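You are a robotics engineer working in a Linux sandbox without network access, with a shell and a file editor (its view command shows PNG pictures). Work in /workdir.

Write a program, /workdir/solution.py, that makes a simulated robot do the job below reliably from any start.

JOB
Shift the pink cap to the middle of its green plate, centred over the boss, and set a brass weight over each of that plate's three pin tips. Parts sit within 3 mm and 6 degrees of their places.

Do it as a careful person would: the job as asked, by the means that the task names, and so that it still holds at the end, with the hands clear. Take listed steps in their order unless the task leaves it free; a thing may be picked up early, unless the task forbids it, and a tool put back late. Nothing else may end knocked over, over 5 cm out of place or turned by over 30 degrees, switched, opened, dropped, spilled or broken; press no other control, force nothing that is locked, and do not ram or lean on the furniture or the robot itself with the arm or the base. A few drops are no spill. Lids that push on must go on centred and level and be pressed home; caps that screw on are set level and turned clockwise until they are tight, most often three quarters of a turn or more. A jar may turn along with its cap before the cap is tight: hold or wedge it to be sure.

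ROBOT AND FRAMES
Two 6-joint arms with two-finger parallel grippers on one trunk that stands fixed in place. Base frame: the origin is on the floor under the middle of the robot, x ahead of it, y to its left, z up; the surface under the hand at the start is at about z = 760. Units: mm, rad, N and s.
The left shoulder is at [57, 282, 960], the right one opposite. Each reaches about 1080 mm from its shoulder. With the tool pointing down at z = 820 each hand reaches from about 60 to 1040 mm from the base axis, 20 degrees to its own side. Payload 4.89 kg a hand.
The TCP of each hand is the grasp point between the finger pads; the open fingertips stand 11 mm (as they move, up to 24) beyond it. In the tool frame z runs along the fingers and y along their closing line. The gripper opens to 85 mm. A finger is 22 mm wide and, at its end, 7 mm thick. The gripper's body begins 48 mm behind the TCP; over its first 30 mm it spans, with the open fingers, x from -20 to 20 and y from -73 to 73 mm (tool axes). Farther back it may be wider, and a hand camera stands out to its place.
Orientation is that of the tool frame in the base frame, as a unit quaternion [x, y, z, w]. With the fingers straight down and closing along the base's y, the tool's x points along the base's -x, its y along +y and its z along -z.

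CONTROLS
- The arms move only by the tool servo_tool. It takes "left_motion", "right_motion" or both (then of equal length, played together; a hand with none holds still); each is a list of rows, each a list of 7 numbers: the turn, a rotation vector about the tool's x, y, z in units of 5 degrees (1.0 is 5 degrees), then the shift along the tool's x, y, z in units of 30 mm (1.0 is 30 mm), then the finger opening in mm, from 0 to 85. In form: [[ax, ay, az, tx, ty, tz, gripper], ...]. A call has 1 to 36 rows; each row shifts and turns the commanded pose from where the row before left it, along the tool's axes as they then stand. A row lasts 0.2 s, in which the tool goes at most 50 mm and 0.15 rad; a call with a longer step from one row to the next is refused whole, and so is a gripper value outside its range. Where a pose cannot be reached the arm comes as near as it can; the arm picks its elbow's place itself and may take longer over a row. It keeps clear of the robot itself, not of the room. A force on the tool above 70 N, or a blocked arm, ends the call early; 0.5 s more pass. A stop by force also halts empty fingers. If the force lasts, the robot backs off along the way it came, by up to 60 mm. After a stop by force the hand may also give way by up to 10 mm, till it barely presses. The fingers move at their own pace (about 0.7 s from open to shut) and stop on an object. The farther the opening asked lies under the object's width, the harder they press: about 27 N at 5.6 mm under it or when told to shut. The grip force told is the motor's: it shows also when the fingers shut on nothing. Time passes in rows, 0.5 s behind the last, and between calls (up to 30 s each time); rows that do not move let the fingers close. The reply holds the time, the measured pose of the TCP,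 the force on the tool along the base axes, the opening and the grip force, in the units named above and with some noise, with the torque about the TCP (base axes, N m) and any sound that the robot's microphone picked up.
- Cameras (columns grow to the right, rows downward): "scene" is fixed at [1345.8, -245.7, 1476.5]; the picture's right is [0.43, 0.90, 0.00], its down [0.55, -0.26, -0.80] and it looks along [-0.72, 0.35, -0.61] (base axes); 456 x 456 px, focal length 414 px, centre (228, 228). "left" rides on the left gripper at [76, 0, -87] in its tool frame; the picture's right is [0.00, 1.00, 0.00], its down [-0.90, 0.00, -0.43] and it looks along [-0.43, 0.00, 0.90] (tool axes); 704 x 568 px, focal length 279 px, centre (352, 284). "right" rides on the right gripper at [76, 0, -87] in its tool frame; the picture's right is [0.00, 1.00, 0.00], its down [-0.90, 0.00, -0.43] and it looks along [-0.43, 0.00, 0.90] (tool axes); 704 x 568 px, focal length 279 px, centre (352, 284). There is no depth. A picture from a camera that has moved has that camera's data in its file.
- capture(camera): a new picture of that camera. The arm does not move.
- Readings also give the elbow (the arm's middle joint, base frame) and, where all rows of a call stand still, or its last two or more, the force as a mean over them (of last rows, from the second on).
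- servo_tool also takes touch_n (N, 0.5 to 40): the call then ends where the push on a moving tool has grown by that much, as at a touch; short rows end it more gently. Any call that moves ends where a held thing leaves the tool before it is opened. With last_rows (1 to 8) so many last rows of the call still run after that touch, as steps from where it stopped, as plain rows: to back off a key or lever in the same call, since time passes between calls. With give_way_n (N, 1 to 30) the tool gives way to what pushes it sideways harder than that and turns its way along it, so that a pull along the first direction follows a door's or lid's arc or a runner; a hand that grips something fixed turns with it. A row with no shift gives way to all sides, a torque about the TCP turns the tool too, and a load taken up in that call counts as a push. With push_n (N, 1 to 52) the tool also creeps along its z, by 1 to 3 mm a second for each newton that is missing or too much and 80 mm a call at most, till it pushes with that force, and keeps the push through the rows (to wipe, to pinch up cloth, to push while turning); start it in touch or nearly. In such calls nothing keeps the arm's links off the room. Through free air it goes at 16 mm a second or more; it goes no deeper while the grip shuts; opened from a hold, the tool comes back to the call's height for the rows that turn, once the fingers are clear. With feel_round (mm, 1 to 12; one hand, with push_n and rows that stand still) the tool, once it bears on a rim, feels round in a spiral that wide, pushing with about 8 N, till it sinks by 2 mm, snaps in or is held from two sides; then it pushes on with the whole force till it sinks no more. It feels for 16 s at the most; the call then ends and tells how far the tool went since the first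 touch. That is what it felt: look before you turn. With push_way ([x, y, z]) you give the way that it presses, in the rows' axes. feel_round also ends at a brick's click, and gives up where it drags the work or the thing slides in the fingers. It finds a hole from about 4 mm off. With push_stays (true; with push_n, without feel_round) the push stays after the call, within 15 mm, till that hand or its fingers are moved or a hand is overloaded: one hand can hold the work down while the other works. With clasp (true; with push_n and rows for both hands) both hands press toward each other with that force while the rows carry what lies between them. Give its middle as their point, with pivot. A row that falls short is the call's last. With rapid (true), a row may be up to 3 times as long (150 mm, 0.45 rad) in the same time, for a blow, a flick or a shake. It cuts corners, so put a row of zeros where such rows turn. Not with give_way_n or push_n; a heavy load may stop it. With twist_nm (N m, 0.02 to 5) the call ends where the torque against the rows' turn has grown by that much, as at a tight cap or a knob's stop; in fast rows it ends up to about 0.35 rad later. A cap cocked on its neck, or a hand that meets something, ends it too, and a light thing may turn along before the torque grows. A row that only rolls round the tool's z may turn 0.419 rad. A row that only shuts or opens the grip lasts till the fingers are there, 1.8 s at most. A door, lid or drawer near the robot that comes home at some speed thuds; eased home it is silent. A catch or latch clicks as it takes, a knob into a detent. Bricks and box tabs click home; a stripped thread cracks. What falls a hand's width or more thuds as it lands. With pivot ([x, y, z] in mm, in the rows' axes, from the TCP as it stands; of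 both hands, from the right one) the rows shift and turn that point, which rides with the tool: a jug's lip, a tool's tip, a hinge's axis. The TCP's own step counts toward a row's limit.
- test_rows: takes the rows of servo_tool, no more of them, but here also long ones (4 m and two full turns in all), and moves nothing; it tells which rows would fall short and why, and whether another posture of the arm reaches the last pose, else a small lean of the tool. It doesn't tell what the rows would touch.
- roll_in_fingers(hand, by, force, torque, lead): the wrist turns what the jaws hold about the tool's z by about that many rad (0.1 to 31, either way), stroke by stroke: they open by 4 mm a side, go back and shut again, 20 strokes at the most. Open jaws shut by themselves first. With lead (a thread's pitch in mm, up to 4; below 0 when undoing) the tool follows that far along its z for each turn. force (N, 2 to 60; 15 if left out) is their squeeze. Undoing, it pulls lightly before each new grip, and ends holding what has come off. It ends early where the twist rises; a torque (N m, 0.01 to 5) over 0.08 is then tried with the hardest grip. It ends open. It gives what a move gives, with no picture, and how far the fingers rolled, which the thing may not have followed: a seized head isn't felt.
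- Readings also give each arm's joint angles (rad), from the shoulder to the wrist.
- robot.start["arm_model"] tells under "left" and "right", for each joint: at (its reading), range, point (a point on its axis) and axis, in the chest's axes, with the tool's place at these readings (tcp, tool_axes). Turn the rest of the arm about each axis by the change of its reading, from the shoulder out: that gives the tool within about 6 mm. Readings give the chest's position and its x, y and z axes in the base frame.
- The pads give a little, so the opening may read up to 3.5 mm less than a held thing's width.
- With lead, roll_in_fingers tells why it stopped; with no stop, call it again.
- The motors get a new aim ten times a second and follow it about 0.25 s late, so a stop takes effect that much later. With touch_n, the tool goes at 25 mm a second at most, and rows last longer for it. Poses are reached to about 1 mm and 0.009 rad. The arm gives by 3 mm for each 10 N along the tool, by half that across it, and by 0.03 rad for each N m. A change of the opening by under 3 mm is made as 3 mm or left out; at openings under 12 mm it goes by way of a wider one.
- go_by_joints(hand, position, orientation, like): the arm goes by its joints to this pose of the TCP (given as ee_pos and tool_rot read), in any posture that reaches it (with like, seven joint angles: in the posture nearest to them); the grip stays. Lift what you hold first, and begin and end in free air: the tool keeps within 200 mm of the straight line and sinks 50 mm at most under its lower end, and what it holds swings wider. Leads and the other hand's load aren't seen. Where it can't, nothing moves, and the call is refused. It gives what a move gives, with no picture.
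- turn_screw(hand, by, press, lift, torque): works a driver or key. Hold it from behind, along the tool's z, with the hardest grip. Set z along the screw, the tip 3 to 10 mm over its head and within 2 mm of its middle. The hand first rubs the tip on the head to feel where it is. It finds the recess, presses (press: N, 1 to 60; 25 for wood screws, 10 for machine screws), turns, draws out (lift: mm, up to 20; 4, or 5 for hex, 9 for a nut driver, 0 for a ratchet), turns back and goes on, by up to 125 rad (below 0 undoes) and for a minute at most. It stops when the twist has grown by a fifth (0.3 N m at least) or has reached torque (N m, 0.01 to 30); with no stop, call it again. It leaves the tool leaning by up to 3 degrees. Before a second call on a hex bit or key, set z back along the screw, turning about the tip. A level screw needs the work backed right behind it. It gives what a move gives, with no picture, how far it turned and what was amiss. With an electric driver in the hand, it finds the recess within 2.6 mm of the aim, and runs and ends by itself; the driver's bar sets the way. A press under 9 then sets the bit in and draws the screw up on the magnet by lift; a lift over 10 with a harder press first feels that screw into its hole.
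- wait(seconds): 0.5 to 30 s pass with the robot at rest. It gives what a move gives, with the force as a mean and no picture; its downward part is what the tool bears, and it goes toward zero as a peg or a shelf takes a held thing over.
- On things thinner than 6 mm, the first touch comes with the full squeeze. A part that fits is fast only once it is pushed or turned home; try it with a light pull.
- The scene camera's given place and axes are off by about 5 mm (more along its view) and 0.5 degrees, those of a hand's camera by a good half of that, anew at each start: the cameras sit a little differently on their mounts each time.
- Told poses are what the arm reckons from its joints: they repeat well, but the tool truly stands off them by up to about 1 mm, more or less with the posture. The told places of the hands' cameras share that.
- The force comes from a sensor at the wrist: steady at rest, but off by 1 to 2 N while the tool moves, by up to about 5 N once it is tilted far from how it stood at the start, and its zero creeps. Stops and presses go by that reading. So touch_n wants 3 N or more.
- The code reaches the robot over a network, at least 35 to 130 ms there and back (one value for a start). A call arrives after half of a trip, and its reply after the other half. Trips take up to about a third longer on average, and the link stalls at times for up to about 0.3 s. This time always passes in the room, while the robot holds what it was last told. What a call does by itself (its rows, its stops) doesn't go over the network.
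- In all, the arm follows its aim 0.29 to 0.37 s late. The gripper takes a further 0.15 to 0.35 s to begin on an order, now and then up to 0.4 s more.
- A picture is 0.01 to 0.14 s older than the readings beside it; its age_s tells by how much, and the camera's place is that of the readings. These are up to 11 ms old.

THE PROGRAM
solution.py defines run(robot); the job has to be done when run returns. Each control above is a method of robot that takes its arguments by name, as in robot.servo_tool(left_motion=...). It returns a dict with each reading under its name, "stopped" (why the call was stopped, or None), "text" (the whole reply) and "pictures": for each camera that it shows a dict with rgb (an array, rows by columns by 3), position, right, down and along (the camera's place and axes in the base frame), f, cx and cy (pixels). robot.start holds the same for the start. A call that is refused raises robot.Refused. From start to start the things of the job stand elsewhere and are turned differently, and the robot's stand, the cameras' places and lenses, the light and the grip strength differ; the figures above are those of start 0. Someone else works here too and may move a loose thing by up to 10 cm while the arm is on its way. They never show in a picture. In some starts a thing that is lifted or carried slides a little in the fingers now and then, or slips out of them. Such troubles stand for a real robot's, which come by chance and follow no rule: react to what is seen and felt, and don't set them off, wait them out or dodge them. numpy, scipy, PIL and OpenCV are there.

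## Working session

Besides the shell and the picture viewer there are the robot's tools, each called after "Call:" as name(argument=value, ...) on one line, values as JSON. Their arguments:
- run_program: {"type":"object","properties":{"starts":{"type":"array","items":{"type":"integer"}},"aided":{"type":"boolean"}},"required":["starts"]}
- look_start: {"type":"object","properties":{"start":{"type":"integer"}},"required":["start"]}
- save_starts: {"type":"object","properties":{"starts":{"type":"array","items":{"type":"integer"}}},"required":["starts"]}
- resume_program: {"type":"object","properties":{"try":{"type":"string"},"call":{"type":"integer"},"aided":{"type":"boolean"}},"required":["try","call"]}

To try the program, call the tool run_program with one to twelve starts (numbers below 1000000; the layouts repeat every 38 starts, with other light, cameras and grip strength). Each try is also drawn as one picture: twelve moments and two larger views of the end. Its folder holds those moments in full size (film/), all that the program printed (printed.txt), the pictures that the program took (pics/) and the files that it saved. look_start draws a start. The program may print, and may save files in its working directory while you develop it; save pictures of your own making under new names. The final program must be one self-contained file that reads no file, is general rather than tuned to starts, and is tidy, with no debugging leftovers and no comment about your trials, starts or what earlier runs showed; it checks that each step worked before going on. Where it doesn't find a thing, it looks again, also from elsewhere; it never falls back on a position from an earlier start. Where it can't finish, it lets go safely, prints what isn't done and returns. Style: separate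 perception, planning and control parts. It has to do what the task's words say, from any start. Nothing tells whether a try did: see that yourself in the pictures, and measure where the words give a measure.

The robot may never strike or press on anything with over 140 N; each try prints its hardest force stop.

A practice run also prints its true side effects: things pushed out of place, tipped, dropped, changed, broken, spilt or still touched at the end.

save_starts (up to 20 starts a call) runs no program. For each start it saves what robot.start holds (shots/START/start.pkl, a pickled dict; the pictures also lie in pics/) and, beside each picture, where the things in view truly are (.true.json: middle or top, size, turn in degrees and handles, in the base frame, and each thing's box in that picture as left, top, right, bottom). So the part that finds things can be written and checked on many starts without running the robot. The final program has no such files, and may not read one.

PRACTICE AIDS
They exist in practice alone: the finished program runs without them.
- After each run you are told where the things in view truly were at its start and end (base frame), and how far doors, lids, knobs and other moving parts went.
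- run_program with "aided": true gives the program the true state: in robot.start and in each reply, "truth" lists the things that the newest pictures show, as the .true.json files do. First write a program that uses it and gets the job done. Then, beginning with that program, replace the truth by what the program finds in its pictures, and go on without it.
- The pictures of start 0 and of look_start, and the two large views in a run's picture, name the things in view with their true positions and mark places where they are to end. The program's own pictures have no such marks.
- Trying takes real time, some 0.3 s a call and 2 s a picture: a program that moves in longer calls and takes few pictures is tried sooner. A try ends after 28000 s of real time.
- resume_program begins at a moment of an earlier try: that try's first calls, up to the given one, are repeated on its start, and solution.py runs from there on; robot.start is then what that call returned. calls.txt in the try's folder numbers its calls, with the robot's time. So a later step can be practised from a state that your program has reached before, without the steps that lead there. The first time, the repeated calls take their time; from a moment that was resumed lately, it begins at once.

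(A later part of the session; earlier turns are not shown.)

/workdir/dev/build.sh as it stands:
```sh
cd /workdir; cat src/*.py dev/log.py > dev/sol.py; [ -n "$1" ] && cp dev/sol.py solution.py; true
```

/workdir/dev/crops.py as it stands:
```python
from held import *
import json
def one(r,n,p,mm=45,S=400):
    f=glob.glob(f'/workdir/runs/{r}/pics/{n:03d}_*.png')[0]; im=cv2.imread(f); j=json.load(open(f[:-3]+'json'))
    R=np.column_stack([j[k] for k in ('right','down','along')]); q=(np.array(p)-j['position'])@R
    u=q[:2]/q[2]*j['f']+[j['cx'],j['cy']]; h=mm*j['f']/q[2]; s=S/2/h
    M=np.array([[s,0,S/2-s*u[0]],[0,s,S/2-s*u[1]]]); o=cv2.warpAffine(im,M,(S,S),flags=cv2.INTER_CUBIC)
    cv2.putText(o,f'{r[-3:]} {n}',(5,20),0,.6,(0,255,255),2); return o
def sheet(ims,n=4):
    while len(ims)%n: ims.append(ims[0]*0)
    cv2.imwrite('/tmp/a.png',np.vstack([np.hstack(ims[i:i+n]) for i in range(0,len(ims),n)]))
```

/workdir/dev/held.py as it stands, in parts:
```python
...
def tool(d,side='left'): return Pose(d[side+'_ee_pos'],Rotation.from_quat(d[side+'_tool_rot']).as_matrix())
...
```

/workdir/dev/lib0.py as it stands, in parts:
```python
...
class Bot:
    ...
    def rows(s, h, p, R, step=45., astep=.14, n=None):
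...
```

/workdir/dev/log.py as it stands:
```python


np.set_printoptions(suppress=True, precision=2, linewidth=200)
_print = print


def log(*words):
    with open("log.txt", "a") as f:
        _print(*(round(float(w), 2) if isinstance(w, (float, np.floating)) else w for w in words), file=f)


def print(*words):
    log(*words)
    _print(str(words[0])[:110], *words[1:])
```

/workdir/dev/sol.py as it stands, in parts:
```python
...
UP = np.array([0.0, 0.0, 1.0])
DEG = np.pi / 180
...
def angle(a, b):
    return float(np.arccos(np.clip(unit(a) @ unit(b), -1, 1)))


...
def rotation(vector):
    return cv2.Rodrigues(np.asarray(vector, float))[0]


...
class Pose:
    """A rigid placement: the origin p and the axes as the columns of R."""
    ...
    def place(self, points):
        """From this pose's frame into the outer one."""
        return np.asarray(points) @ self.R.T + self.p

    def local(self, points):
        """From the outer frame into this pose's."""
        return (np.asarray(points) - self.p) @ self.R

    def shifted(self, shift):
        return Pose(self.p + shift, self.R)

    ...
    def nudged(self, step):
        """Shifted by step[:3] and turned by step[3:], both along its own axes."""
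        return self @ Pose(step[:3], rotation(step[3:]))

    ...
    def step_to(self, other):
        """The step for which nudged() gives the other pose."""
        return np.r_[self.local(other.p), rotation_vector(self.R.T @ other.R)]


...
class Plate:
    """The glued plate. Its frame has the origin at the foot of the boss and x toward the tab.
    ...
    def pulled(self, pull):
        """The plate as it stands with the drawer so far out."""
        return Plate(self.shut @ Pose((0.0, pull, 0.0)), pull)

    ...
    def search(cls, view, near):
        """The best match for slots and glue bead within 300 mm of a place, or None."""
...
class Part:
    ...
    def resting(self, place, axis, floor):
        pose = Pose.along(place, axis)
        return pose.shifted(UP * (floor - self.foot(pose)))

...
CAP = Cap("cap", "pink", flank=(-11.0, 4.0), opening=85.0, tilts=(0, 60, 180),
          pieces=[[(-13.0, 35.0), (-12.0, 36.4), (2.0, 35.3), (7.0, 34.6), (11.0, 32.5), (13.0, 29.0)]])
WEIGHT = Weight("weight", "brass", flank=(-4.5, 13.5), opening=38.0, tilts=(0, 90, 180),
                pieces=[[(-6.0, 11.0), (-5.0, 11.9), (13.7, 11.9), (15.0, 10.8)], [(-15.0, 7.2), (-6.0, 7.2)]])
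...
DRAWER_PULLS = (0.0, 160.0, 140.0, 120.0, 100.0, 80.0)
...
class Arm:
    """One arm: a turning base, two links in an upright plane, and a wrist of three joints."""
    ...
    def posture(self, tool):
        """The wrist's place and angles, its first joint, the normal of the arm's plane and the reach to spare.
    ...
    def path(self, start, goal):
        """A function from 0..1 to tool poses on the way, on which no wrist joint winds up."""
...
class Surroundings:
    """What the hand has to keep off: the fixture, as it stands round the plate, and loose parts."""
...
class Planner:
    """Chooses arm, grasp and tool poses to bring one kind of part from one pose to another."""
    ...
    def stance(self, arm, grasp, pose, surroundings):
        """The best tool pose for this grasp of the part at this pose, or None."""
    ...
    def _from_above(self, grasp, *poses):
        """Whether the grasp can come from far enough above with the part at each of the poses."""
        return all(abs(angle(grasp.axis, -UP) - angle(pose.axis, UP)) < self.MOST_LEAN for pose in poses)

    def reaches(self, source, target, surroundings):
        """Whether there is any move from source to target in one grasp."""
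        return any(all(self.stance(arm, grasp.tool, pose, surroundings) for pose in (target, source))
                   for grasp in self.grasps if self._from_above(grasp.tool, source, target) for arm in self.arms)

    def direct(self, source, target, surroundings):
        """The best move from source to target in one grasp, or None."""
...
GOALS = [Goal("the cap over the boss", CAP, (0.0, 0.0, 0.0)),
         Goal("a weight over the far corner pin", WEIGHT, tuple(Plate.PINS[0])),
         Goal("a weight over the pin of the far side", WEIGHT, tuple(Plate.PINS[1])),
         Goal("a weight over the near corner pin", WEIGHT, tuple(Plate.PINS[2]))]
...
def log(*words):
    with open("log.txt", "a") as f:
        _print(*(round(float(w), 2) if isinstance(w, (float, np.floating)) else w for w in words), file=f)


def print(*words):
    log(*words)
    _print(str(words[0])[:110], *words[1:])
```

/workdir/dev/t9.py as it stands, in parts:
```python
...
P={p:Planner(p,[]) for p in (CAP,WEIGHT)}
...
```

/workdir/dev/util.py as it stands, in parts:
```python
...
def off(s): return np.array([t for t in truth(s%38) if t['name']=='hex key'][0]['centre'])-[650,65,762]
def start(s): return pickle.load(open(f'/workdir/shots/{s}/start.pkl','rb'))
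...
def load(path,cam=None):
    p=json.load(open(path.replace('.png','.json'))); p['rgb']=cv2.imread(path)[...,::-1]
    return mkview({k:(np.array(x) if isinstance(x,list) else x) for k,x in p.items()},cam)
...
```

View /tmp/a.png

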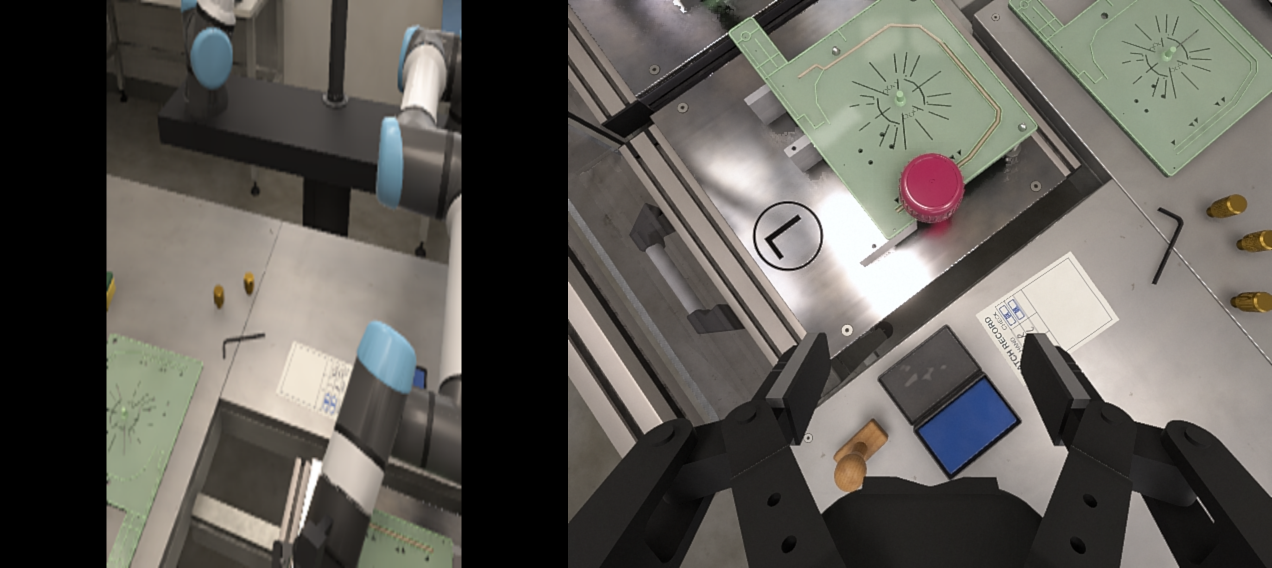

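```bash
cd /workdir/dev; python tr.py 026_start201 79 84; head -1 ../runs/026_start201/log.txt; python tr.py 025_start232 54 59;  head -1 ../runs/025_start232/log.txt; python tr.py 026_start204 248 252; head -1 ../runs/026_start204/log.txt; cat tr.py; cat > t33.py <<'EOF'
from crops import *
import re
out=[]
for d in sorted(glob.glob('/workdir/runs/02[2-7]*')):
    if not os.path.exists(d+'/rec.pkl'): continue
    r=os.path.basename(d); n=int(r.split('start')[1])
    R=pickle.load(open(d+'/rec.pkl','rb')); arm=Arm(start(n%38),'left')
    l=open(d+'/log.txt').readline(); p=np.array([float(x) for x in re.search(r'\[(.*?)\]',l).group(1).split()])
    for i,(name,o,_) in enumerate(R):
        if name!='servo_tool': continue
        t=Pose(o['left_ee_pos'],Rotation.from_quat(o['left_tool_rot']).as_matrix()); po=arm.posture(t)
        if po.joint[2]<912 or 'leant' in o['text']:
            q=o['left_joint angles']
            out.append((po.joint[2],r,i+1,(po.joint-p*[1,1,0]).round(),((po.joint-arm.offset*po.normal)-p*[1,1,0]).round(),np.round(o['left_elbow']-p*[1,1,0]),np.round(q[3:6],2),'LEANT' if 'leant' in o['text'] else ''))
for o in sorted(out,key=lambda o:o[0])[:70]: print(*o[1:])
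print()
for o in out:
    if o[-1]: print(*o[1:])
EOF
python t33.py
```

```text
79 servo l [975. 215. 834.] [ 0.15 -0.82 -0.55] [-0.09  0.55 -0.83] el [ 458.  471. 1100.] j [840. 399. 963.] sl 48 q [-0.15  1.24  0.    0.69  1.98  0.59 -1.52] 23.6 stopped in row 4 (left hand): the arm was blocked (forearm on something out
79 servo r [ 360. -610. 1099.] [-0.  0. -1.] [-1. -0.  0.] el [ -29. -284. 1353.] j [ 302. -529. 1341.] sl 372 q [-0.95 -0.39  0.    1.99  1.6   1.57 -0.95] 85.2 stopped in row 4 (left hand): the arm was blocked (forearm on something out
80 servo l [975. 215. 834.] [ 0.15 -0.82 -0.55] [-0.09  0.55 -0.83] el [ 458.  471. 1099.] j [841. 399. 963.] sl 47 q [-0.14  1.24  0.    0.69  1.97  0.59 -1.52] 23.6 stopped in row 1 (left hand): the force on the tool changed by as much as w
80 servo r [ 360. -610. 1099.] [-0.  0. -1.] [-1. -0.  0.] el [ -29. -284. 1353.] j [ 302. -529. 1341.] sl 372 q [-0.95 -0.39  0.    1.99  1.6   1.57 -0.95] 85.2 stopped in row 1 (left hand): the force on the tool changed by as much as w
81 servo l [977. 216. 836.] [ 0.16 -0.82 -0.55] [-0.08  0.55 -0.83] el [ 458.  472. 1101.] j [839. 399. 963.] sl 49 q [-0.15  1.23  0.    0.7   2.    0.59 -1.51] 37.6 
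82 servo l [976. 216. 874.] [ 0.16 -0.82 -0.55] [-0.08  0.55 -0.83] el [ 451.  470. 1119.] j [ 839.  399. 1001.] sl 48 q [-0.15  1.19  0.    0.69  1.95  0.59 -1.51] 38.0 
83 servo l [912. 337. 910.] [ 0.41 -0.29 -0.86] [ 0.7  -0.51  0.5 ] el [ 357.  462. 1261.] j [ 721.  392. 1080.] sl 158 q [-0.16  0.78  0.    1.26  2.44  1.21  2.42] 37.6 
     108_left.png
calibrated left 4 [882.32 173.82 801.85] 859 [ 1.04  0.96 -1.52]
     070_left.png
55 servo l [1114.  194.  842.] [ 0.77 -0.25 -0.58] [ 0.55 -0.18  0.82] el [484. 398. 966.] j [867. 258. 902.] sl 3 q [0.04 1.56 0.   0.17 2.67 1.34 2.98] 23.7 
56 servo l [1113.  194.  835.] [ 0.78 -0.25 -0.58] [ 0.55 -0.18  0.82] el [484. 398. 959.] j [866. 257. 894.] sl 3 q [0.04 1.57 0.   0.16 2.67 1.34 2.98] 23.7 stopped in row 10 (left hand): the force on the tool changed by as much as 
57 servo l [1114.  197.  834.] [ 0.8  -0.24 -0.55] [ 0.52 -0.16  0.84] el [485. 398. 959.] j [864. 257. 883.] sl 4 q [0.04 1.57 0.   0.2  2.75 1.36 3.  ] 23.7 
57 servo r [ 359. -610. 1099.] [-0.  0. -1.] [-1.  0.  0.] el [ -29. -283. 1352.] j [ 302. -528. 1342.] sl 372 q [-0.95 -0.39  0.    1.99  1.6   1.57 -0.95] 85.1 
58 servo l [1114.  197.  834.] [ 0.8  -0.24 -0.55] [ 0.53 -0.16  0.83] el [484. 397. 961.] j [864. 257. 885.] sl 4 q [0.04 1.57 0.   0.2  2.74 1.36 3.  ] 23.7 stopped in row 4 (left hand): the force on the tool changed by as much as w
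58 servo r [ 360. -610. 1099.] [-0.  0. -1.] [-1.  0.  0.] el [ -29. -283. 1352.] j [ 302. -528. 1342.] sl 372 q [-0.95 -0.39  0.    1.99  1.6   1.57 -0.95] 85.1 stopped in row 4 (left hand): the force on the tool changed by as much as w
calibrated left 4 [1032.01  123.64  801.57] 979 [-0.69  2.75 -3.77]
248 servo l [639. 118. 821.] [ 0.3  -0.29 -0.91] [-0.66  0.63 -0.42] el [ 274.  373. 1324.] j [ 475.  206. 1005.] sl 368 q [ 0.18  0.54  0.    1.98  2.89  1.34 -0.53] 23.5 
249 servo l [809.  98. 850.] [ 0.32 -0.85 -0.42] [ 0.15 -0.39  0.91] el [ 408.  422. 1204.] j [650. 302. 893.] sl 226 q [-0.03  0.96  0.    1.53  3.11  0.54  2.27] 23.5 
     292_left.png
251 servo l [811.  98. 851.] [ 0.32 -0.85 -0.41] [ 0.13 -0.39  0.91] el [ 411.  423. 1200.] j [652. 301. 892.] sl 224 q [-0.03  0.97  0.    1.51  3.12  0.54  2.26] 23.5 
251 servo r [ 358. -610. 1102.] [-0. -0. -1.] [-1.  0.  0.] el [ -30. -284. 1353.] j [ 301. -528. 1344.] sl 370 q [-0.94 -0.39  0.    1.98  1.59  1.58 -0.94] 38.0 
252 servo l [810.  97. 850.] [ 0.32 -0.85 -0.41] [ 0.14 -0.39  0.91] el [ 409.  422. 1202.] j [651. 301. 891.] sl 225 q [-0.03  0.96  0.    1.52  3.11  0.54  2.26] 23.5 
252 servo r [ 360. -610. 1102.] [-0.01 -0.   -1.  ] [-1.    0.    0.01] el [ -30. -284. 1353.] j [ 303. -528. 1344.] sl 369 q [-0.94 -0.39  0.    1.98  1.59  1.58 -0.94] 38.0 
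calibrated left 4 [930.86 174.39 802.04] 812 [-2.64  0.8  -0.48]
from held import *
r,a,b=sys.argv[1],int(sys.argv[2]),int(sys.argv[3]); s=int(r.split('start')[1]); st=start(s%38); A={h:Arm(st,h) for h in ('left','right')}; prev={}
for i,n,d,png in recs(r):
    for h in A:
        T=tool(d,h)
        if a<=i<=b and (h not in prev or norm(prev[h].p-T.p)>.3 or d['stopped'] and h in d['stopped']):
            P=A[h].posture(T); print(i,n[:5],h[0],T.p.round(0),T.axis,T.R[:,0],'el',np.round(d[h+'_elbow']),'j',P.joint.round(0),'sl',round(P.slack),'q',np.array(d[h+'_joint angles']),d[h+'_opening'],(d['stopped'] or '')[:75])
        prev[h]=T
    if png and a<=i<=b: print('    ',os.path.basename(png))
026_start205 64 [-456.  -45.  865.] [-404.   79.  865.] [-600.  153. 1196.] [1.6  3.3  0.86] 
026_start205 65 [-455.  -45.  865.] [-404.   79.  865.] [-600.  153. 1196.] [1.6  3.3  0.86] 
025_start270 92 [-525.  -14.  866.] [-478.  111.  866.] [-655.  169. 1212.] [1.71 3.34 0.84] 
027_start317 62 [-452.  -49.  867.] [-400.   75.  867.] [-599.  151. 1196.] [1.58 3.25 0.84] 
027_start317 63 [-452.  -49.  867.] [-400.   75.  867.] [-599.  152. 1196.] [1.58 3.25 0.84] 
025_start270 91 [-525.  -14.  867.] [-478.  111.  867.] [-655.  169. 1212.] [1.71 3.34 0.84] 
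025_start232 49 [-587.   34.  868.] [-547.  162.  868.] [-669.  193. 1240.] [1.96 3.5  0.84] 
025_start232 50 [-587.   34.  869.] [-547.  162.  869.] [-669.  193. 1240.] [1.96 3.51 0.84] 
025_start232 93 [-463.  -12.  872.] [-421.  115.  872.] [-637.  178. 1193.] [1.54 3.16 0.78] 
025_start232 94 [-463.  -12.  872.] [-421.  115.  872.] [-637.  178. 1193.] [1.54 3.16 0.78] 
025_start232 107 [-461.  -12.  873.] [-419.  115.  873.] [-636.  179. 1193.] [1.54 3.15 0.78] 
025_start232 106 [-461.  -12.  874.] [-419.  115.  874.] [-637.  179. 1193.] [1.54 3.15 0.78] 
027_start328 52 [-583. -179.  875.] [-517.  -63.  875.] [-683.   24. 1219.] [1.73 3.45 1.21] 
027_start328 53 [-583. -179.  875.] [-517.  -63.  875.] [-683.   24. 1219.] [1.73 3.45 1.21] 
026_start198 67 [-427. -128.  880.] [-355.  -15.  880.] [-604.  134. 1144.] [1.19 3.04 1.03] 
026_start198 66 [-428. -128.  880.] [-356.  -15.  880.] [-604.  135. 1145.] [1.19 3.03 1.03] 
027_start312 74 [-536.  -98.  881.] [-457.   10.  881.] [-643.  136. 1203.] [1.57 3.26 1.02] 
025_start214 118 [-601.  -51.  881.] [-563.   77.  881.] [-680.  104. 1255.] [2.03 3.54 1.01] 
025_start214 119 [-601.  -51.  881.] [-563.   77.  881.] [-680.  104. 1255.] [2.03 3.54 1.01] 
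024_start192 38 [-504.  -73.  882.] [-452.   50.  882.] [-622.  114. 1230.] [1.78 3.39 1.04] 
024_start192 39 [-504.  -73.  882.] [-452.   51.  882.] [-622.  114. 1230.] [1.78 3.39 1.04] 
025_start232 57 [-168.  133.  883.] [-164.  267.  883.] [-547.  274.  959.] [0.2  2.74 1.36] LEANT
027_start312 73 [-537.  -99.  883.] [-458.    9.  883.] [-644.  136. 1204.] [1.57 3.25 1.03] 
024_start190 38 [-595.  -31.  884.] [-560.   99.  884.] [-641.  112. 1267.] [2.17 3.63 1.  ] 
024_start190 39 [-595.  -31.  884.] [-560.   99.  884.] [-641.  112. 1267.] [2.17 3.63 1.  ] 
025_start232 59 [-168.  133.  885.] [-163.  267.  885.] [-548.  274.  962.] [0.2  2.74 1.36] 
025_start232 58 [-168.  133.  885.] [-163.  267.  885.] [-548.  273.  961.] [0.2  2.74 1.36] 
023_start176 118 [-601.  -52.  885.] [-564.   77.  885.] [-683.  105. 1257.] [2.03 3.53 1.01] 
023_start176 117 [-601.  -52.  885.] [-564.   77.  885.] [-684.  104. 1258.] [2.03 3.53 1.01] 
027_start308 156 [-359. -219.  888.] [-292. -104.  888.] [-612.   77. 1024.] [0.51 2.42 2.64] 
027_start308 157 [-359. -219.  888.] [-292. -104.  888.] [-612.   77. 1024.] [0.51 2.42 2.64] 
023_start176 93 [-167.   77.  889.] [-170.  211.  889.] [-549.  197.  989.] [0.32 2.78 1.28] 
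023_start176 94 [-167.   77.  889.] [-170.  211.  889.] [-549.  197.  989.] [0.33 2.78 1.28] 
023_start176 95 [-167.   78.  889.] [-170.  212.  889.] [-549.  197.  989.] [0.33 2.78 1.28] 
026_start204 252 [-280.  127.  891.] [-283.  261.  891.] [-522.  248. 1202.] [1.52 3.11 0.54] LEANT
026_start205 72 [-147.   23.  891.] [-124.  155.  891.] [-506.  216.  956.] [0.16 2.68 1.29] 
026_start205 71 [-147.   23.  891.] [-123.  155.  891.] [-506.  216.  956.] [0.16 2.68 1.29] 
025_start270 99 [-169.  131.  891.] [-164.  264.  891.] [-549.  272.  969.] [0.22 2.72 1.81] 
025_start270 100 [-169.  131.  891.] [-164.  264.  891.] [-549.  272.  969.] [0.22 2.72 1.81] 
026_start204 251 [-279.  127.  892.] [-282.  261.  892.] [-520.  249. 1200.] [1.52 3.12 0.54] LEANT
026_start203 73 [-147.   22.  892.] [-124.  154.  892.] [-504.  215.  967.] [0.21 2.7  1.29] 
025_start232 114 [-169.  130.  892.] [-163.  264.  892.] [-548.  272.  968.] [0.22 2.71 1.82] 
025_start232 115 [-169.  130.  892.] [-163.  264.  892.] [-548.  272.  968.] [0.22 2.71 1.82] 
026_start203 74 [-147.   22.  892.] [-124.  154.  892.] [-504.  215.  967.] [0.21 2.7  1.29] 
026_start204 249 [-281.  127.  893.] [-284.  261.  893.] [-523.  248. 1204.] [1.53 3.11 0.54] LEANT
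027_start308 63 [-165.  132.  893.] [-160.  266.  893.] [-546.  273.  960.] [0.17 2.69 1.34] LEANT
027_start308 64 [-165.  132.  893.] [-160.  266.  893.] [-546.  273.  960.] [0.17 2.69 1.34] 
027_start317 73 [-146.   22.  893.] [-123.  154.  893.] [-505.  214.  958.] [0.16 2.66 1.29] 
027_start317 74 [-146.   22.  893.] [-123.  154.  893.] [-505.  214.  958.] [0.16 2.66 1.29] 
025_start270 56 [-168.  125.  893.] [-162.  258.  893.] [-549.  269.  957.] [0.16 2.68 1.4 ] 
025_start270 57 [-168.  125.  893.] [-162.  258.  893.] [-549.  269.  957.] [0.16 2.68 1.4 ] 
025_start214 90 [-171.  130.  893.] [-183.  263.  893.] [-553.  224. 1018.] [0.46 2.82 1.25] 
024_start194 443 [-174.  108.  894.] [-166.  241.  894.] [-549.  260.  975.] [0.24 2.71 1.85] 
024_start194 444 [-174.  108.  894.] [-166.  241.  894.] [-549.  260.  975.] [0.24 2.71 1.85] 
025_start232 56 [-166.  134.  894.] [-161.  268.  894.] [-548.  274.  959.] [0.16 2.67 1.34] 
023_start176 92 [-166.   78.  895.] [-168.  212.  895.] [-549.  197.  988.] [0.3  2.74 1.27] 
027_start308 109 [-168.  130.  895.] [-163.  264.  895.] [-547.  272.  972.] [0.23 2.7  1.81] 
027_start204 127 [-163.  113.  895.] [-163.  247.  895.] [-480.  239. 1126.] [1.03 3.12 1.23] 
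027_start204 128 [-163.  113.  895.] [-163.  247.  895.] [-480.  239. 1126.] [1.03 3.12 1.23] 
025_start214 91 [-171.  129.  895.] [-182.  262.  895.] [-553.  224. 1018.] [0.46 2.8  1.25] 
027_start308 110 [-168.  130.  895.] [-163.  264.  895.] [-547.  272.  972.] [0.23 2.7  1.81] 
026_start205 67 [-455.  -45.  896.] [-403.   78.  896.] [-613.  159. 1217.] [1.61 3.25 0.86] 
027_start308 155 [-359. -219.  896.] [-292. -103.  896.] [-613.   77. 1030.] [0.52 2.41 2.64] 
027_start317 65 [-452.  -49.  897.] [-400.   75.  897.] [-612.  157. 1216.] [1.6  3.21 0.84] 
025_start270 94 [-525.  -15.  897.] [-478.  111.  897.] [-669.  175. 1233.] [1.72 3.3  0.84] 
025_start232 52 [-587.   34.  898.] [-547.  162.  898.] [-689.  199. 1262.] [1.98 3.45 0.84] 
024_start185 20 [-459.   22.  898.] [-428.  153.  898.] [-544.  173. 1272.] [2.09 3.56 1.6 ] 
024_start185 21 [-459.   22.  898.] [-428.  152.  898.] [-544.  173. 1272.] [2.09 3.56 1.6 ] 
027_start308 52 [-422.   -7.  899.] [-384.  122.  899.] [-633.  188. 1195.] [1.44 2.75 0.65] 
027_start308 53 [-422.   -7.  899.] [-384.  122.  899.] [-633.  188. 1195.] [1.44 2.75 0.65] 

025_start232 57 [-168.  133.  883.] [-164.  267.  883.] [-547.  274.  959.] [0.2  2.74 1.36] LEANT
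026_start201 79 [-42. 225. 963.] [-62. 358. 963.] [-424.  297. 1100.] [0.69 1.98 0.59] LEANT
026_start201 80 [-41. 225. 963.] [-61. 358. 963.] [-424.  297. 1099.] [0.69 1.97 0.59] LEANT
026_start201 81 [-43. 225. 963.] [-63. 358. 963.] [-424.  298. 1101.] [0.7  2.   0.59] LEANT
026_start201 82 [ -43.  225. 1001.] [ -62.  358. 1001.] [-431.  296. 1119.] [0.69 1.95 0.59] LEANT
026_start204 249 [-281.  127.  893.] [-284.  261.  893.] [-523.  248. 1204.] [1.53 3.11 0.54] LEANT
026_start204 251 [-279.  127.  892.] [-282.  261.  892.] [-520.  249. 1200.] [1.52 3.12 0.54] LEANT
026_start204 252 [-280.  127.  891.] [-283.  261.  891.] [-522.  248. 1202.] [1.52 3.11 0.54] LEANT
026_start204 253 [-455.   34.  998.] [-431.  165.  998.] [-652.  199. 1321.] [1.98 2.9  1.34] LEANT
027_start308 63 [-165.  132.  893.] [-160.  266.  893.] [-546.  273.  960.] [0.17 2.69 1.34] LEANT
```

```bash
cd /workdir; cp -r src dev/src_v6; cat > dev/x7.py <<'EOF'


def run(robot):
    arm = Arm(pickle_start, "left") if False else None
    def pose(r): return Pose(r["left_ee_pos"], Rotation.from_quat(r["left_tool_rot"]).as_matrix())
    r = robot.wait(seconds=0.5)
    home = aim = pose(r)
    def go(goal, n=3):
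        nonlocal aim, r
        step = aim.step_to(goal); rows = []; a = aim
        for i in range(n):
            b = aim.nudged(step * (i + 1) / n); s = a.step_to(b); a = b
            rows.append([*np.r_[s[3:] / (5 * DEG), s[:3] / 30].tolist(), 15.8])
        rows += [[0, 0, 0, 0, 0, 0, 15.8]] * 2
        r = robot.servo_tool(left_motion=rows); aim = goal if not r["stopped"] else pose(r)
        lean = [l for l in r["text"].split("\n") if "leant" in l]
        print(np.round(r["left_ee_pos"], 1), np.round(r["left_joint angles"], 3), lean, r["stopped"])
        return bool(lean) or bool(r["stopped"])
    def pitched(p, a):
        return Pose(p.p, rotation(np.array([0.035, 1.0, 0.0]) * -a) @ p.R)
    for name, base in (("high", home), ("low", pitched(home, 0.06)), ("lower", pitched(home, 0.1))):
        print("side", name)
        if go(base, 6): break
        for k in range(1, 16):
            if go(base.shifted(np.array([0, 1.5 * k, 0]))): break
        go(base, 6)
    go(home, 6)
    print("down")
    base = home.shifted(np.array([-3, -12.0, 0]))
    go(base, 6)
    for k in range(1, 30):
        if go(pitched(base, 0.04 + 0.007 * k)): break
    go(home, 10)
EOF
sed -i '/pickle_start/d' dev/x7.py; sh dev/build.sh; cat dev/sol.py dev/x7.py > solution.py; sed -n 56,64p runs/027_start308/calls.txt
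```

```text
56 144.8 s servo_tool
57 146.9 s servo_tool
58 148.2 s servo_tool
59 150.4 s servo_tool
60 151.9 s servo_tool
61 152.0 s capture
62 153.5 s servo_tool
63 156.7 s servo_tool
64 158.6 s servo_tool
```

Call:
resume_program(try="027_start308", call=60, aided=true)

```text
start 308: the program ran to its end; ended at 216 s after 36 calls; force stops 0; side effects: short drawer was changed; hold weight is still touched; picture: runs/028_start308/film.png
truly, at the start (base frame, mm): pink cap middle [921.0, 164.0, 817.0], turned 55.0 degrees; brass weight middle [690.0, -122.0, 775.0], turned -71.0 degrees; brass weight middle [634.0, -124.0, 775.0], turned -59.0 degrees; brass weight middle [584.0, -67.0, 775.0], turned -69.0 degrees; ink pad middle [715.0, 295.0, 768.0], turned -90.0 degrees; sponge middle [710.0, -420.0, 776.0]; rubber stamp middle [735.0, 410.0, 799.0], turned -85.0 degrees; batch card middle [715.0, 135.0, 760.0], its own corners [[658.0, 65.0, 760.0], [762.0, 57.0, 760.0], [773.0, 205.0, 760.0], [668.0, 212.0, 760.0]], 100% lying open; hex key middle [700.0, -35.0, 762.0], turned -65.0 degrees
truly, at the end (base frame, mm): pink cap middle [1032.0, 282.0, 815.0], turned 52.0 degrees; brass weight middle [1128.0, 192.0, 836.0], turned -2.0 degrees; brass weight middle [634.0, -124.0, 775.0], turned -59.0 degrees; brass weight middle [584.0, -67.0, 775.0], turned -69.0 degrees; glued left-hand green plate middle [1067.0, 285.0, 805.0], turned -90.0 degrees; short fixture drawer middle [1041.0, 413.0, 750.0], slid to 158.3 (shut 0.0, open 420.0); glued right-hand green plate middle [1472.0, 126.0, 805.0], turned -90.0 degrees; batch card middle [715.0, 135.0, 760.0], its own corners [[658.0, 65.0, 760.0], [762.0, 57.0, 760.0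], [773.0, 205.0, 760.0], [668.0, 212.0, 760.0]], 100% lying open; ink pad middle [715.0, 295.0, 768.0], turned -90.0 degrees; rubber stamp middle [735.0, 410.0, 799.0], turned -85.0 degrees
truly, parts that move: short fixture drawer slides from 0 (shut) to 420 (open) mm: 0 at the start, 0 to 158.3 on the way, 158.3 at the end
.33 2.98] ['the left forearm leant on something, up to 11 N'] None
[1114.5  197.4  854.3] [0.03 1.54 0.   0.2  2.68 1.33 2.98] ['the left forearm leant on something, up to 11 N'] None
side low
[1114.2  195.8  855.3] [0.03 1.53 0.   0.24 2.78 1.34 2.98] ['the left forearm leant on something, up to 19 N'] None
[1114.5  197.3  855. ] [0.03 1.53 0.   0.2  2.68 1.34 2.98] ['the left forearm leant on something, up to 16 N'] None
down
[1111.3  184.9  854.7] [0.04 1.53 0.   0.21 2.69 1.35 2.99] [] None
[1111.1  185.1  855.1] [0.04 1.52 0.   0.25 2.77 1.35 2.99] [] None
[1111.1  185.   854.9] [0.04 1.52 0.   0.26 2.78 1.35 2.99] [] None
[1111.1  185.   854.9] [0.04 1.52 0.   0.26 2.78 1.35 2.99] [] None
[1111.1  184.9  855. ] [0.04 1.53 0.   0.26 2.8  1.35 2.99] [] None
[1111.1  185.   855. ] [0.04 1.53 0.   0.26 2.81 1.35 2.99] [] None
[1111.1  184.9  854.7] [0.04 1.53 0.   0.26 2.82 1.35 2.99] [] None
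[1111.1  184.9  854.9] [0.04 1.53 0.   0.27 2.84 1.35 2.99] [] None
[1111.1  184.8  854.9] [0.04 1.53 0.   0.27 2.84 1.35 2.99] [] None
[1111.1  184.9  855. ] [0.04 1.53 0.   0.27 2.85 1.35 2.99] [] None
[1111.2  184.9  855. ] [0.05 1.54 0.   0.27 2.86 1.35 2.99] [] None
[1111.1  184.9  854.7] [0.04 1.54 0.   0.27 2.87 1.35 2.99] [] None
[1111.1  184.9  854.7] [0.04 1.54 0.   0.27 2.88 1.35 2.99] [] None
[1111.2  184.9  854.8] [0.04 1.54 0.   0.27 2.88 1.35 2.99] [] None
[1111.4  185.   855.4] [0.04 1.54 0.   0.27 2.9  1.35 2.99] [] None
[1111.4  184.9  854.9] [0.04 1.55 0.   0.27 2.9  1.35 2.99] [] None
[1111.4  185.   854.9] [0.04 1.55 0.   0.27 2.91 1.35 2.99] [] None
[1111.4  185.   854.4] [0.04 1.56 0.   0.26 2.93 1.35 2.99] [] None
[1111.3  184.8  855.2] [0.04 1.56 0.   0.26 2.94 1.35 2.99] [] None
[1111.3  184.9  855.2] [0.04 1.56 0.   0.26 2.94 1.35 2.99] [] None
[1111.2  184.8  854.9] [0.04 1.56 0.   0.26 2.94 1.35 2.99] [] None
[1111.1  184.8  854.4] [0.04 1.57 0.   0.26 2.96 1.35 2.99] [] None
[1111.1  184.8  854.4] [0.04 1.57 0.   0.25 2.97 1.35 2.99] [] None
[1111.1  184.9  854.5] [0.04 1.57 0.   0.25 2.97 1.35 2.99] [] None
[1111.1  184.9  854.5] [0.04 1.57 0.   0.25 2.97 1.35 2.99] [] None
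[1111.1  184.8  854.5] [0.04 1.58 0.   0.24 2.98 1.35 2.99] [] None
[1111.2  184.8  854.6] [0.04 1.59 0.   0.24 2.99 1.35 2.99] [] None
[1111.3  184.8  855.5] [0.05 1.59 0.   0.23 3.   1.35 2.99] ['the left forearm leant on something, up to 6 N'] None
[1113.4  196.6  854.7] [0.03 1.52 0.   0.23 2.7  1.34 2.98] ['the left forearm leant on something, up to 5 N'] None
```

```bash
cd /workdir; head -12 runs/028_start308/printed.txt; cd dev; cat > t34.py <<'EOF'
from crops import *
import re
out=[]
for d in sorted(glob.glob('/workdir/runs/02[2-7]*')):
    if not os.path.exists(d+'/rec.pkl'): continue
    r=os.path.basename(d); n=int(r.split('start')[1])
    R=pickle.load(open(d+'/rec.pkl','rb')); arm=Arm(start(n%38),'left'); p=np.array([981.5,224.1,0])+off(n)*[1,1,0]
    best=None
    for i,(name,o,_) in enumerate(R):
        if name!='servo_tool': continue
        t=Pose(o['left_ee_pos'],Rotation.from_quat(o['left_tool_rot']).as_matrix()); po=arm.posture(t)
        e=(po.joint-arm.offset*po.normal)-p
        if e[2]<975 and e[0]>-300 and e[1]>258: out.append((e[1],r,i+1,e.round(1),'LEANT' if 'leant' in o['text'] else ''))
for o in sorted(out,key=lambda o:-o[0])[:60]: print(*o[1:])
EOF
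python t34.py
```

```text
side high
[1114.5  197.3  854.9] [0.03 1.53 0.   0.2  2.68 1.33 2.98] [] None
[1115.   198.4  854.6] [0.03 1.54 0.   0.2  2.68 1.33 2.98] [] None
[1114.3  198.3  853.9] [0.03 1.53 0.   0.21 2.69 1.33 2.98] ['the left forearm leant on something, up to 11 N'] None
[1114.5  197.4  854.3] [0.03 1.54 0.   0.2  2.68 1.33 2.98] ['the left forearm leant on something, up to 11 N'] None
side low
[1114.2  195.8  855.3] [0.03 1.53 0.   0.24 2.78 1.34 2.98] ['the left forearm leant on something, up to 19 N'] None
[1114.5  197.3  855. ] [0.03 1.53 0.   0.2  2.68 1.34 2.98] ['the left forearm leant on something, up to 16 N'] None
down
[1111.3  184.9  854.7] [0.04 1.53 0.   0.21 2.69 1.35 2.99] [] None
[1111.1  185.1  855.1] [0.04 1.52 0.   0.25 2.77 1.35 2.99] [] None
[1111.1  185.   854.9] [0.04 1.52 0.   0.26 2.78 1.35 2.99] [] None
026_start201 80 [-60.1 357.6 963.3] LEANT
026_start201 81 [-62.  357.5 962.9] LEANT
026_start201 79 [-60.7 357.5 962.8] LEANT
026_start201 78 [-55.6 356.9 972.8] 
027_start308 56 [-239.5  297.3  974. ] 
026_start204 283 [-169.9  275.   973.9] 
026_start204 284 [-169.8  274.9  973.8] 
026_start204 285 [-169.8  274.9  973.8] 
026_start204 282 [-174.4  274.7  972.1] 
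027_start308 59 [-160.5  271.5  911.6] 
027_start308 60 [-160.5  271.5  911.7] 
027_start308 58 [-160.4  271.5  947.1] 
027_start308 57 [-160.7  271.4  949.7] 
027_start308 62 [-160.8  268.1  903.2] 
025_start232 60 [-162.1  267.6  925.1] 
027_start308 65 [-160.3  267.4  932.3] 
025_start232 55 [-160.2  267.4  902.1] 
027_start308 63 [-160.7  267.3  892.9] LEANT
027_start308 64 [-160.7  267.3  892.9] 
027_start308 105 [-163.1  267.2  913.9] 
027_start308 106 [-163.1  267.2  914. ] 
025_start232 56 [-160.5  267.1  894.1] 
025_start232 53 [-157.4  266.9  913.8] 
025_start232 57 [-163.1  266.7  882.9] LEANT
025_start232 59 [-162.9  266.6  884.7] 
027_start308 104 [-163.9  266.6  950.4] 
025_start232 58 [-162.8  266.3  884.7] 
027_start308 103 [-165.1  265.7  948.5] 
027_start308 109 [-163.2  265.1  894.9] 
027_start308 111 [-162.8  264.8  934.7] 
027_start308 110 [-163.   264.7  895.4] 
027_start308 108 [-162.8  264.6  903.9] 
025_start270 98 [-162.9  264.1  900.6] 
025_start270 99 [-162.9  264.1  891.5] 
025_start270 100 [-162.9  264.1  891.5] 
025_start232 111 [-160.7  263.9  914.2] 
025_start270 96 [-160.   263.9  911.3] 
025_start270 101 [-162.3  263.9  930.7] 
025_start232 114 [-162.8  263.4  892.2] 
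025_start232 115 [-162.8  263.4  892.2] 
025_start232 113 [-162.9  263.3  900.4] 
025_start232 116 [-162.7  263.2  932.4] 
025_start214 90 [-181.5  262.7  893.3] 
025_start214 89 [-180.9  262.2  903.2] 
025_start214 87 [-180.4  262.1  913.9] 
025_start214 91 [-181.   261.9  895.3] 
026_start204 249 [-284.8  261.5  892.7] LEANT
025_start214 92 [-181.4  261.5  935.2] 
026_start204 251 [-282.9  261.2  892.2] LEANT
026_start204 252 [-283.9  260.9  891.3] LEANT
```

```bash
cd /workdir/dev; cat t9.py; cat > t35.py <<'EOF'
from util import *
import sol
from multiprocessing import Pool
def job(a):
    share,lay=a
    def balls(self, posture):
        ends = [posture.joint - s * self.offset * posture.normal for s in (0.0, 0.95, share)]
        return np.stack([posture.wrist, *ends], -2), np.array([62.0, 62.0, 60.0, 42.0])
    Arm.balls=balls
    st=start(lay); arms=[Arm(st,h) for h in ('left','right')]; P=Planner(WEIGHT,arms); out=[]
    for e in ((0,0,0),(1.5,-1.5,0),(1.5,1.5,0)):
      base=Plate(Pose(np.array([981.5,224.1,802])+off(lay)*[1,1,0]+e))
      for g in (1,2):
        for pull in DRAWER_PULLS:
            pl=base.pulled(pull); S=Surroundings(pl,[(CAP,pl.pose@Pose(UP*13))]+([(WEIGHT,pl.pose@Pose(Plate.PINS[0]+UP*15))] if g==2 else []))
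            tg=pl.pose@Pose(np.array(GOALS[g].place)+UP*15); src=WEIGHT.resting(pl.shut.place((-400,-200,-42)),UP,760)
            if P.reaches(src,tg,S):
                m=P.direct(src,tg,S); po=m.arm.posture(m.put); en=pl.shut.local(po.joint-m.arm.offset*po.normal)+[0,0,802]
                out.append(f'g{g} pull {pull:.0f} cost {m.cost:.1f} slack {po.slack:.1f} end {en.round()}'); break
        else: out.append(f'g{g} NONE')
    return share,lay,out
with Pool(4) as p:
    for s,l,o in p.map(job,[(s,l) for l in (4,24) for s in (1.1,1.15,1.18,1.22)]):
        print(s,l); [print('   ',x) for x in o]
EOF
time python t35.py
```

```text
from util import *
import sys
P={p:Planner(p,[]) for p in (CAP,WEIGHT)}
def d(T): return (round(np.degrees(np.arctan2(T.R[1,0],T.R[0,0]))),round(np.degrees(np.arcsin(T.R[2,0]))))
def one(s):
    st=start(s); arms=[Arm(st,h) for h in ('left','right')]; pl=Plate(Pose(np.array([981.5,224.5,802])+off(s)))
    ws=[np.array(t['centre']) for t in truth(s) if t['name']=='brass weight']; cap=[t for t in truth(s) if t['name']=='pink cap'][0]
    done=[]; out=f'{s} '
    for g,src in zip(GOALS,[Pose.along(cap['centre'],UP if cap['tilt']<90 else -UP)]+[Pose(w) for w in ws]):
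        p=P[g.part]; p.arms=arms; tg=pl.pose@Pose(g.place+UP*g.part.half_height)
        L=done+[(WEIGHT,Pose(w)) for w in ws if apart(w,src.p)>1]
        if not p.reaches(Pose(pl.pose.place([-470,0,-42+g.part.half_height])),tg,Surroundings(pl,L)): out+='| DRAWER '; continue
        for k in range(4):
            t=time.time(); m=p.direct(src,tg,Surroundings(pl,L)) or p.detour(src,Surroundings(pl,L,(),[pl.pose.place([-470,y,-42]) for y in (0,-70,70)]))
            if not m: out+='| none '; break
            out+=f"| {g.part.name[0]}{m.arm.side[0]} {m.cost:.1f} t{np.degrees(angle(m.target.axis,UP)):.0f} {d(m.pick)}{d(m.put)} s{m.arm.posture(m.put).slack:.0f} "
            if m.target is tg: break
            src=m.target if m.target.axis[2]<.3 else g.part.resting(m.target.p,UP,BENCH_Z)
        done.append((g.part,tg))
    return out.replace(', ',',')
if __name__=='__main__':
    from multiprocessing import Pool
    for o in Pool(os.cpu_count()).imap(one,list(map(int,sys.argv[1:])) or range(38)): print(o)
1.1 4
    g1 pull 160 cost 8.2 slack 2.3 end [-160.  268.  892.]
    g2 pull 160 cost 8.5 slack 5.0 end [-163.  265.  893.]
    g1 pull 160 cost 9.2 slack 2.2 end [-162.  269.  894.]
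    g2 pull 160 cost 8.7 slack 3.2 end [-163.  265.  893.]
    g1 pull 160 cost 8.7 slack 1.5 end [-161.  258.  892.]
    g2 pull 160 cost 8.7 slack 3.7 end [-163.  265.  893.]
1.15 4
    g1 pull 160 cost 8.6 slack 2.7 end [-161.  258.  892.]
    g2 pull 160 cost 9.5 slack 2.1 end [-160.  254.  894.]
    g1 pull 160 cost 9.6 slack 2.6 end [-162.  259.  893.]
    g2 pull 160 cost 10.3 slack 2.8 end [-163.  254.  894.]
    g1 pull 160 cost 8.7 slack 1.5 end [-161.  258.  892.]
    g2 pull 160 cost 10.3 slack 3.4 end [-163.  253.  894.]
1.18 4
    g1 pull 160 cost 8.6 slack 2.7 end [-161.  258.  892.]
    g2 pull 160 cost 9.5 slack 2.1 end [-160.  254.  894.]
    g1 pull 160 cost 9.6 slack 2.6 end [-162.  259.  893.]
    g2 pull 160 cost 10.3 slack 2.8 end [-163.  254.  894.]
    g1 pull 160 cost 8.7 slack 1.5 end [-161.  258.  892.]
    g2 pull 160 cost 10.3 slack 3.4 end [-163.  253.  894.]
1.22 4
    g1 pull 140 cost 10.2 slack 2.6 end [-161.  251.  893.]
    g2 pull 140 cost 9.7 slack 2.8 end [-162.  246.  894.]
    g1 NONE
    g2 pull 140 cost 10.5 slack 3.5 end [-164.  245.  894.]
    g1 NONE
    g2 pull 160 cost 10.3 slack 3.4 end [-163.  253.  894.]
1.1 24
    g1 pull 160 cost 5.0 slack 10.4 end [-168.  247.  914.]
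    g2 pull 0 cost 5.9 slack 4.1 end [-160.  217.  915.]
    g1 pull 160 cost 5.3 slack 8.8 end [-168.  247.  914.]
    g2 pull 0 cost 6.1 slack 2.4 end [-160.  217.  915.]
    g1 pull 160 cost 5.2 slack 9.1 end [-168.  247.  914.]
    g2 pull 0 cost 6.1 slack 2.8 end [-161.  217.  915.]
1.15 24
    g1 pull 160 cost 5.0 slack 10.4 end [-168.  247.  914.]
    g2 pull 0 cost 5.9 slack 4.1 end [-160.  217.  915.]
    g1 pull 160 cost 5.3 slack 8.8 end [-168.  247.  914.]
    g2 pull 0 cost 6.1 slack 2.4 end [-160.  217.  915.]
    g1 pull 160 cost 5.2 slack 9.1 end [-168.  247.  914.]
    g2 pull 0 cost 6.1 slack 2.8 end [-161.  217.  915.]
1.18 24
    g1 pull 160 cost 5.0 slack 10.4 end [-168.  247.  914.]
    g2 pull 0 cost 5.9 slack 4.1 end [-160.  217.  915.]
    g1 pull 160 cost 5.3 slack 8.8 end [-168.  247.  914.]
    g2 pull 0 cost 6.1 slack 2.4 end [-160.  217.  915.]
    g1 pull 160 cost 5.2 slack 9.1 end [-168.  247.  914.]
    g2 pull 0 cost 6.1 slack 2.8 end [-161.  217.  915.]
1.22 24
    g1 pull 160 cost 5.1 slack 10.4 end [-168.  247.  914.]
    g2 pull 0 cost 5.9 slack 4.1 end [-160.  217.  915.]
    g1 pull 160 cost 5.4 slack 8.8 end [-168.  247.  914.]
    g2 pull 0 cost 6.1 slack 2.4 end [-160.  217.  915.]
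    g1 pull 160 cost 5.3 slack 9.1 end [-168.  247.  914.]
    g2 pull 0 cost 6.1 slack 2.8 end [-161.  217.  915.]
real	1m16.439s
user	2m22.015s
sys	0m0.133s
```

```bash
cd /workdir/dev; grep -h "^calibrated left" ../runs/02[3-7]*/log.txt | head -0; cat > t36.py <<'EOF'
from util import *
import sol,re
from multiprocessing import Pool
errs=[]
for d in sorted(glob.glob('/workdir/runs/02[3-7]*')):
    n=int(d.split('start')[1]); l=open(d+'/log.txt').readline()
    if l.startswith('calibrated left'): errs.append(np.array([float(x) for x in re.search(r'\[(.*?)\]',l).group(1).split()])-[981.5,224.1,802]-off(n)*[1,1,0])
errs=np.array(errs); print(errs.mean(0),errs.std(0),errs.min(0),errs.max(0))
def balls(self, posture):
    ends = [posture.joint - s * self.offset * posture.normal for s in (0.0, 0.95, 1.15)]
    return np.stack([posture.wrist, *ends], -2), np.array([62.0, 62.0, 60.0, 42.0])
Arm.balls=balls
def job(a):
    g,pull,step,lay=a,0,0,4
    g,pull,step=a
    sol.SPINS=Pose(R=np.array([rotation(UP * turn) for turn in np.arange(0, 360, step) * DEG]))
    st=start(lay); arms=[Arm(st,'left')]; P=Planner(WEIGHT,arms); out=[]
    pl=Plate(Pose(np.array([981.5,224.1,802])+off(lay)*[1,1,0])).pulled(pull)
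    S=Surroundings(pl,[(CAP,pl.pose@Pose(UP*13))]+([(WEIGHT,pl.pose@Pose(Plate.PINS[0]+UP*15))] if g==2 else []))
    tg=pl.pose@Pose(np.array(GOALS[g].place)+UP*15)
    for gr in P.grasps:
        s=P._from_above(gr.tool,tg) and P.stance(arms[0],gr.tool,tg,S)
        if s:
            po=arms[0].posture(s.tool); en=pl.shut.local(po.joint-arms[0].offset*po.normal)+[0,0,802]
            out.append((round(float(po.slack),1),round(gr.cost+s.cost,1),round(angle(s.tool.axis,-UP)/DEG),gr.tool.p.round(),en.round()))
    out.sort(key=lambda o:-o[0])
    return a,len(out),out[:2],sorted(out,key=lambda o:o[1])[:1]
with Pool(4) as p:
    for o in p.map(job,[(g,pull,s) for g,pull in ((1,160),(1,175),(1,190),(1,140),(2,160),(2,140),(2,120),(2,100),(2,80),(2,60)) for s in (3,1)]): print(*o)
EOF
time python t36.py
```

```text
[ 0.04 -0.19  0.04] [0.81 0.9  0.57] [-1.26 -2.14 -1.14] [1.77 1.5  1.22]
(1, 160, 3) 16 [(7.2, np.float64(8.7), 55, array([-19.,   0.,  18.]), array([-165.,  259.,  893.])), (6.2, np.float64(8.9), 55, array([-18.,   0.,  20.]), array([-164.,  259.,  894.]))] [(2.7, np.float64(7.4), 55, array([-15.,   0.,  17.]), array([-161.,  258.,  892.]))]
(1, 160, 1) 16 [(7.1, np.float64(8.6), 55, array([-19.,   0.,  18.]), array([-165.,  263.,  893.])), (6.1, np.float64(8.8), 55, array([-18.,   0.,  20.]), array([-164.,  263.,  894.]))] [(2.6, np.float64(7.3), 55, array([-15.,   0.,  17.]), array([-161.,  262.,  892.]))]
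(1, 175, 3) 16 [(8.6, np.float64(8.0), 55, array([18.,  0., 20.]), array([-167.,  252.,  894.])), (7.6, np.float64(8.2), 55, array([17.,  0., 21.]), array([-166.,  252.,  895.]))] [(5.9, np.float64(7.6), 55, array([15.,  0., 20.]), array([-164.,  252.,  894.]))]
(1, 175, 1) 16 [(8.9, np.float64(7.9), 55, array([18.,  0., 20.]), array([-167.,  256.,  894.])), (7.6, np.float64(8.2), 55, array([17.,  0., 21.]), array([-166.,  252.,  895.]))] [(5.9, np.float64(7.6), 55, array([15.,  0., 20.]), array([-164.,  252.,  894.]))]
(1, 190, 3) 23 [(10.7, np.float64(7.6), 55, array([18.,  0., 20.]), array([-169.,  256.,  894.])), (9.7, np.float64(7.9), 55, array([17.,  0., 21.]), array([-168.,  256.,  895.]))] [(2.9, np.float64(6.7), 50, array([15.,  0., 17.]), array([-160.,  255.,  913.]))]
(1, 190, 1) 25 [(11.1, np.float64(7.6), 55, array([18.,  0., 20.]), array([-169.,  259.,  894.])), (10.1, np.float64(7.8), 55, array([17.,  0., 21.]), array([-168.,  259.,  895.]))] [(2.9, np.float64(6.7), 50, array([15.,  0., 17.]), array([-160.,  255.,  913.]))]
(1, 140, 3) 2 [(1.8, np.float64(8.9), 55, array([-19.,   0.,  18.]), array([-160.,  261.,  893.])), (1.6, np.float64(9.3), 55, array([-18.,   0.,  20.]), array([-160.,  251.,  895.]))] [(1.8, np.float64(8.9), 55, array([-19.,   0.,  18.]), array([-160.,  261.,  893.]))]
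(1, 140, 1) 2 [(1.8, np.float64(8.9), 55, array([-19.,   0.,  18.]), array([-160.,  261.,  893.])), (1.6, np.float64(9.3), 55, array([-18.,   0.,  20.]), array([-160.,  251.,  895.]))] [(1.8, np.float64(8.9), 55, array([-19.,   0.,  18.]), array([-160.,  261.,  893.]))]
(2, 160, 3) 5 [(4.6, np.float64(8.9), 55, array([-19.,   0.,  18.]), array([-163.,  254.,  894.])), (3.7, np.float64(9.1), 55, array([-18.,   0.,  20.]), array([-162.,  254.,  896.]))] [(2.1, np.float64(8.4), 55, array([-17.,   0.,  19.]), array([-160.,  254.,  894.]))]
(2, 160, 1) 14 [(7.6, np.float64(8.8), 55, array([-19.,   0.,  18.]), array([-166.,  260.,  893.])), (6.7, np.float64(9.0), 55, array([-18.,   0.,  20.]), array([-165.,  261.,  895.]))] [(3.6, np.float64(7.4), 55, array([-15.,   0.,  17.]), array([-162.,  262.,  893.]))]
(2, 140, 3) 23 [(9.4, np.float64(8.9), 55, array([-19.,   0.,  18.]), array([-168.,  255.,  893.])), (8.5, np.float64(9.1), 55, array([-18.,   0.,  20.]), array([-167.,  256.,  895.]))] [(5.2, np.float64(7.5), 55, array([-15.,   0.,  17.]), array([-164.,  256.,  892.]))]
(2, 140, 1) 28 [(11.9, np.float64(8.8), 55, array([-19.,   0.,  18.]), array([-170.,  262.,  893.])), (11.0, np.float64(9.0), 55, array([-18.,   0.,  20.]), array([-169.,  263.,  894.]))] [(6.5, np.float64(7.5), 55, array([-15.,   0.,  17.]), array([-165.,  260.,  892.]))]
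(2, 120, 3) 22 [(9.2, np.float64(9.2), 55, array([-19.,   0.,  18.]), array([-168.,  247.,  893.])), (8.2, np.float64(9.4), 55, array([-18.,   0.,  20.]), array([-167.,  247.,  894.]))] [(5.0, np.float64(7.8), 55, array([-15.,   0.,  17.]), array([-164.,  248.,  892.]))]
(2, 120, 1) 25 [(9.2, np.float64(9.2), 55, array([-19.,   0.,  18.]), array([-168.,  247.,  893.])), (8.2, np.float64(9.4), 55, array([-18.,   0.,  20.]), array([-167.,  247.,  894.]))] [(5.0, np.float64(7.8), 55, array([-15.,   0.,  17.]), array([-164.,  248.,  892.]))]
(2, 100, 3) 5 [(4.9, np.float64(9.7), 55, array([-19.,   0.,  18.]), array([-165.,  228.,  893.])), (3.9, np.float64(9.9), 55, array([-18.,   0.,  20.]), array([-164.,  228.,  894.]))] [(2.3, np.float64(9.2), 55, array([-17.,   0.,  19.]), array([-162.,  229.,  893.]))]
(2, 100, 1) 12 [(6.1, np.float64(9.6), 55, array([-19.,   0.,  18.]), array([-166.,  232.,  893.])), (5.2, np.float64(9.8), 55, array([-18.,   0.,  20.]), array([-165.,  232.,  894.]))] [(1.9, np.float64(8.3), 55, array([-15.,   0.,  17.]), array([-162.,  232.,  892.]))]
(2, 80, 3) 0 [] []
(2, 80, 1) 2 [(2.7, np.float64(10.1), 55, array([-19.,   0.,  18.]), array([-164.,  216.,  893.])), (1.7, np.float64(10.3), 55, array([-18.,   0.,  20.]), array([-163.,  217.,  894.]))] [(2.7, np.float64(10.1), 55, array([-19.,   0.,  18.]), array([-164.,  216.,  893.]))]
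(2, 60, 3) 0 [] []
(2, 60, 1) 0 [] []
real	0m11.359s
user	0m21.416s
sys	0m0.186s
```

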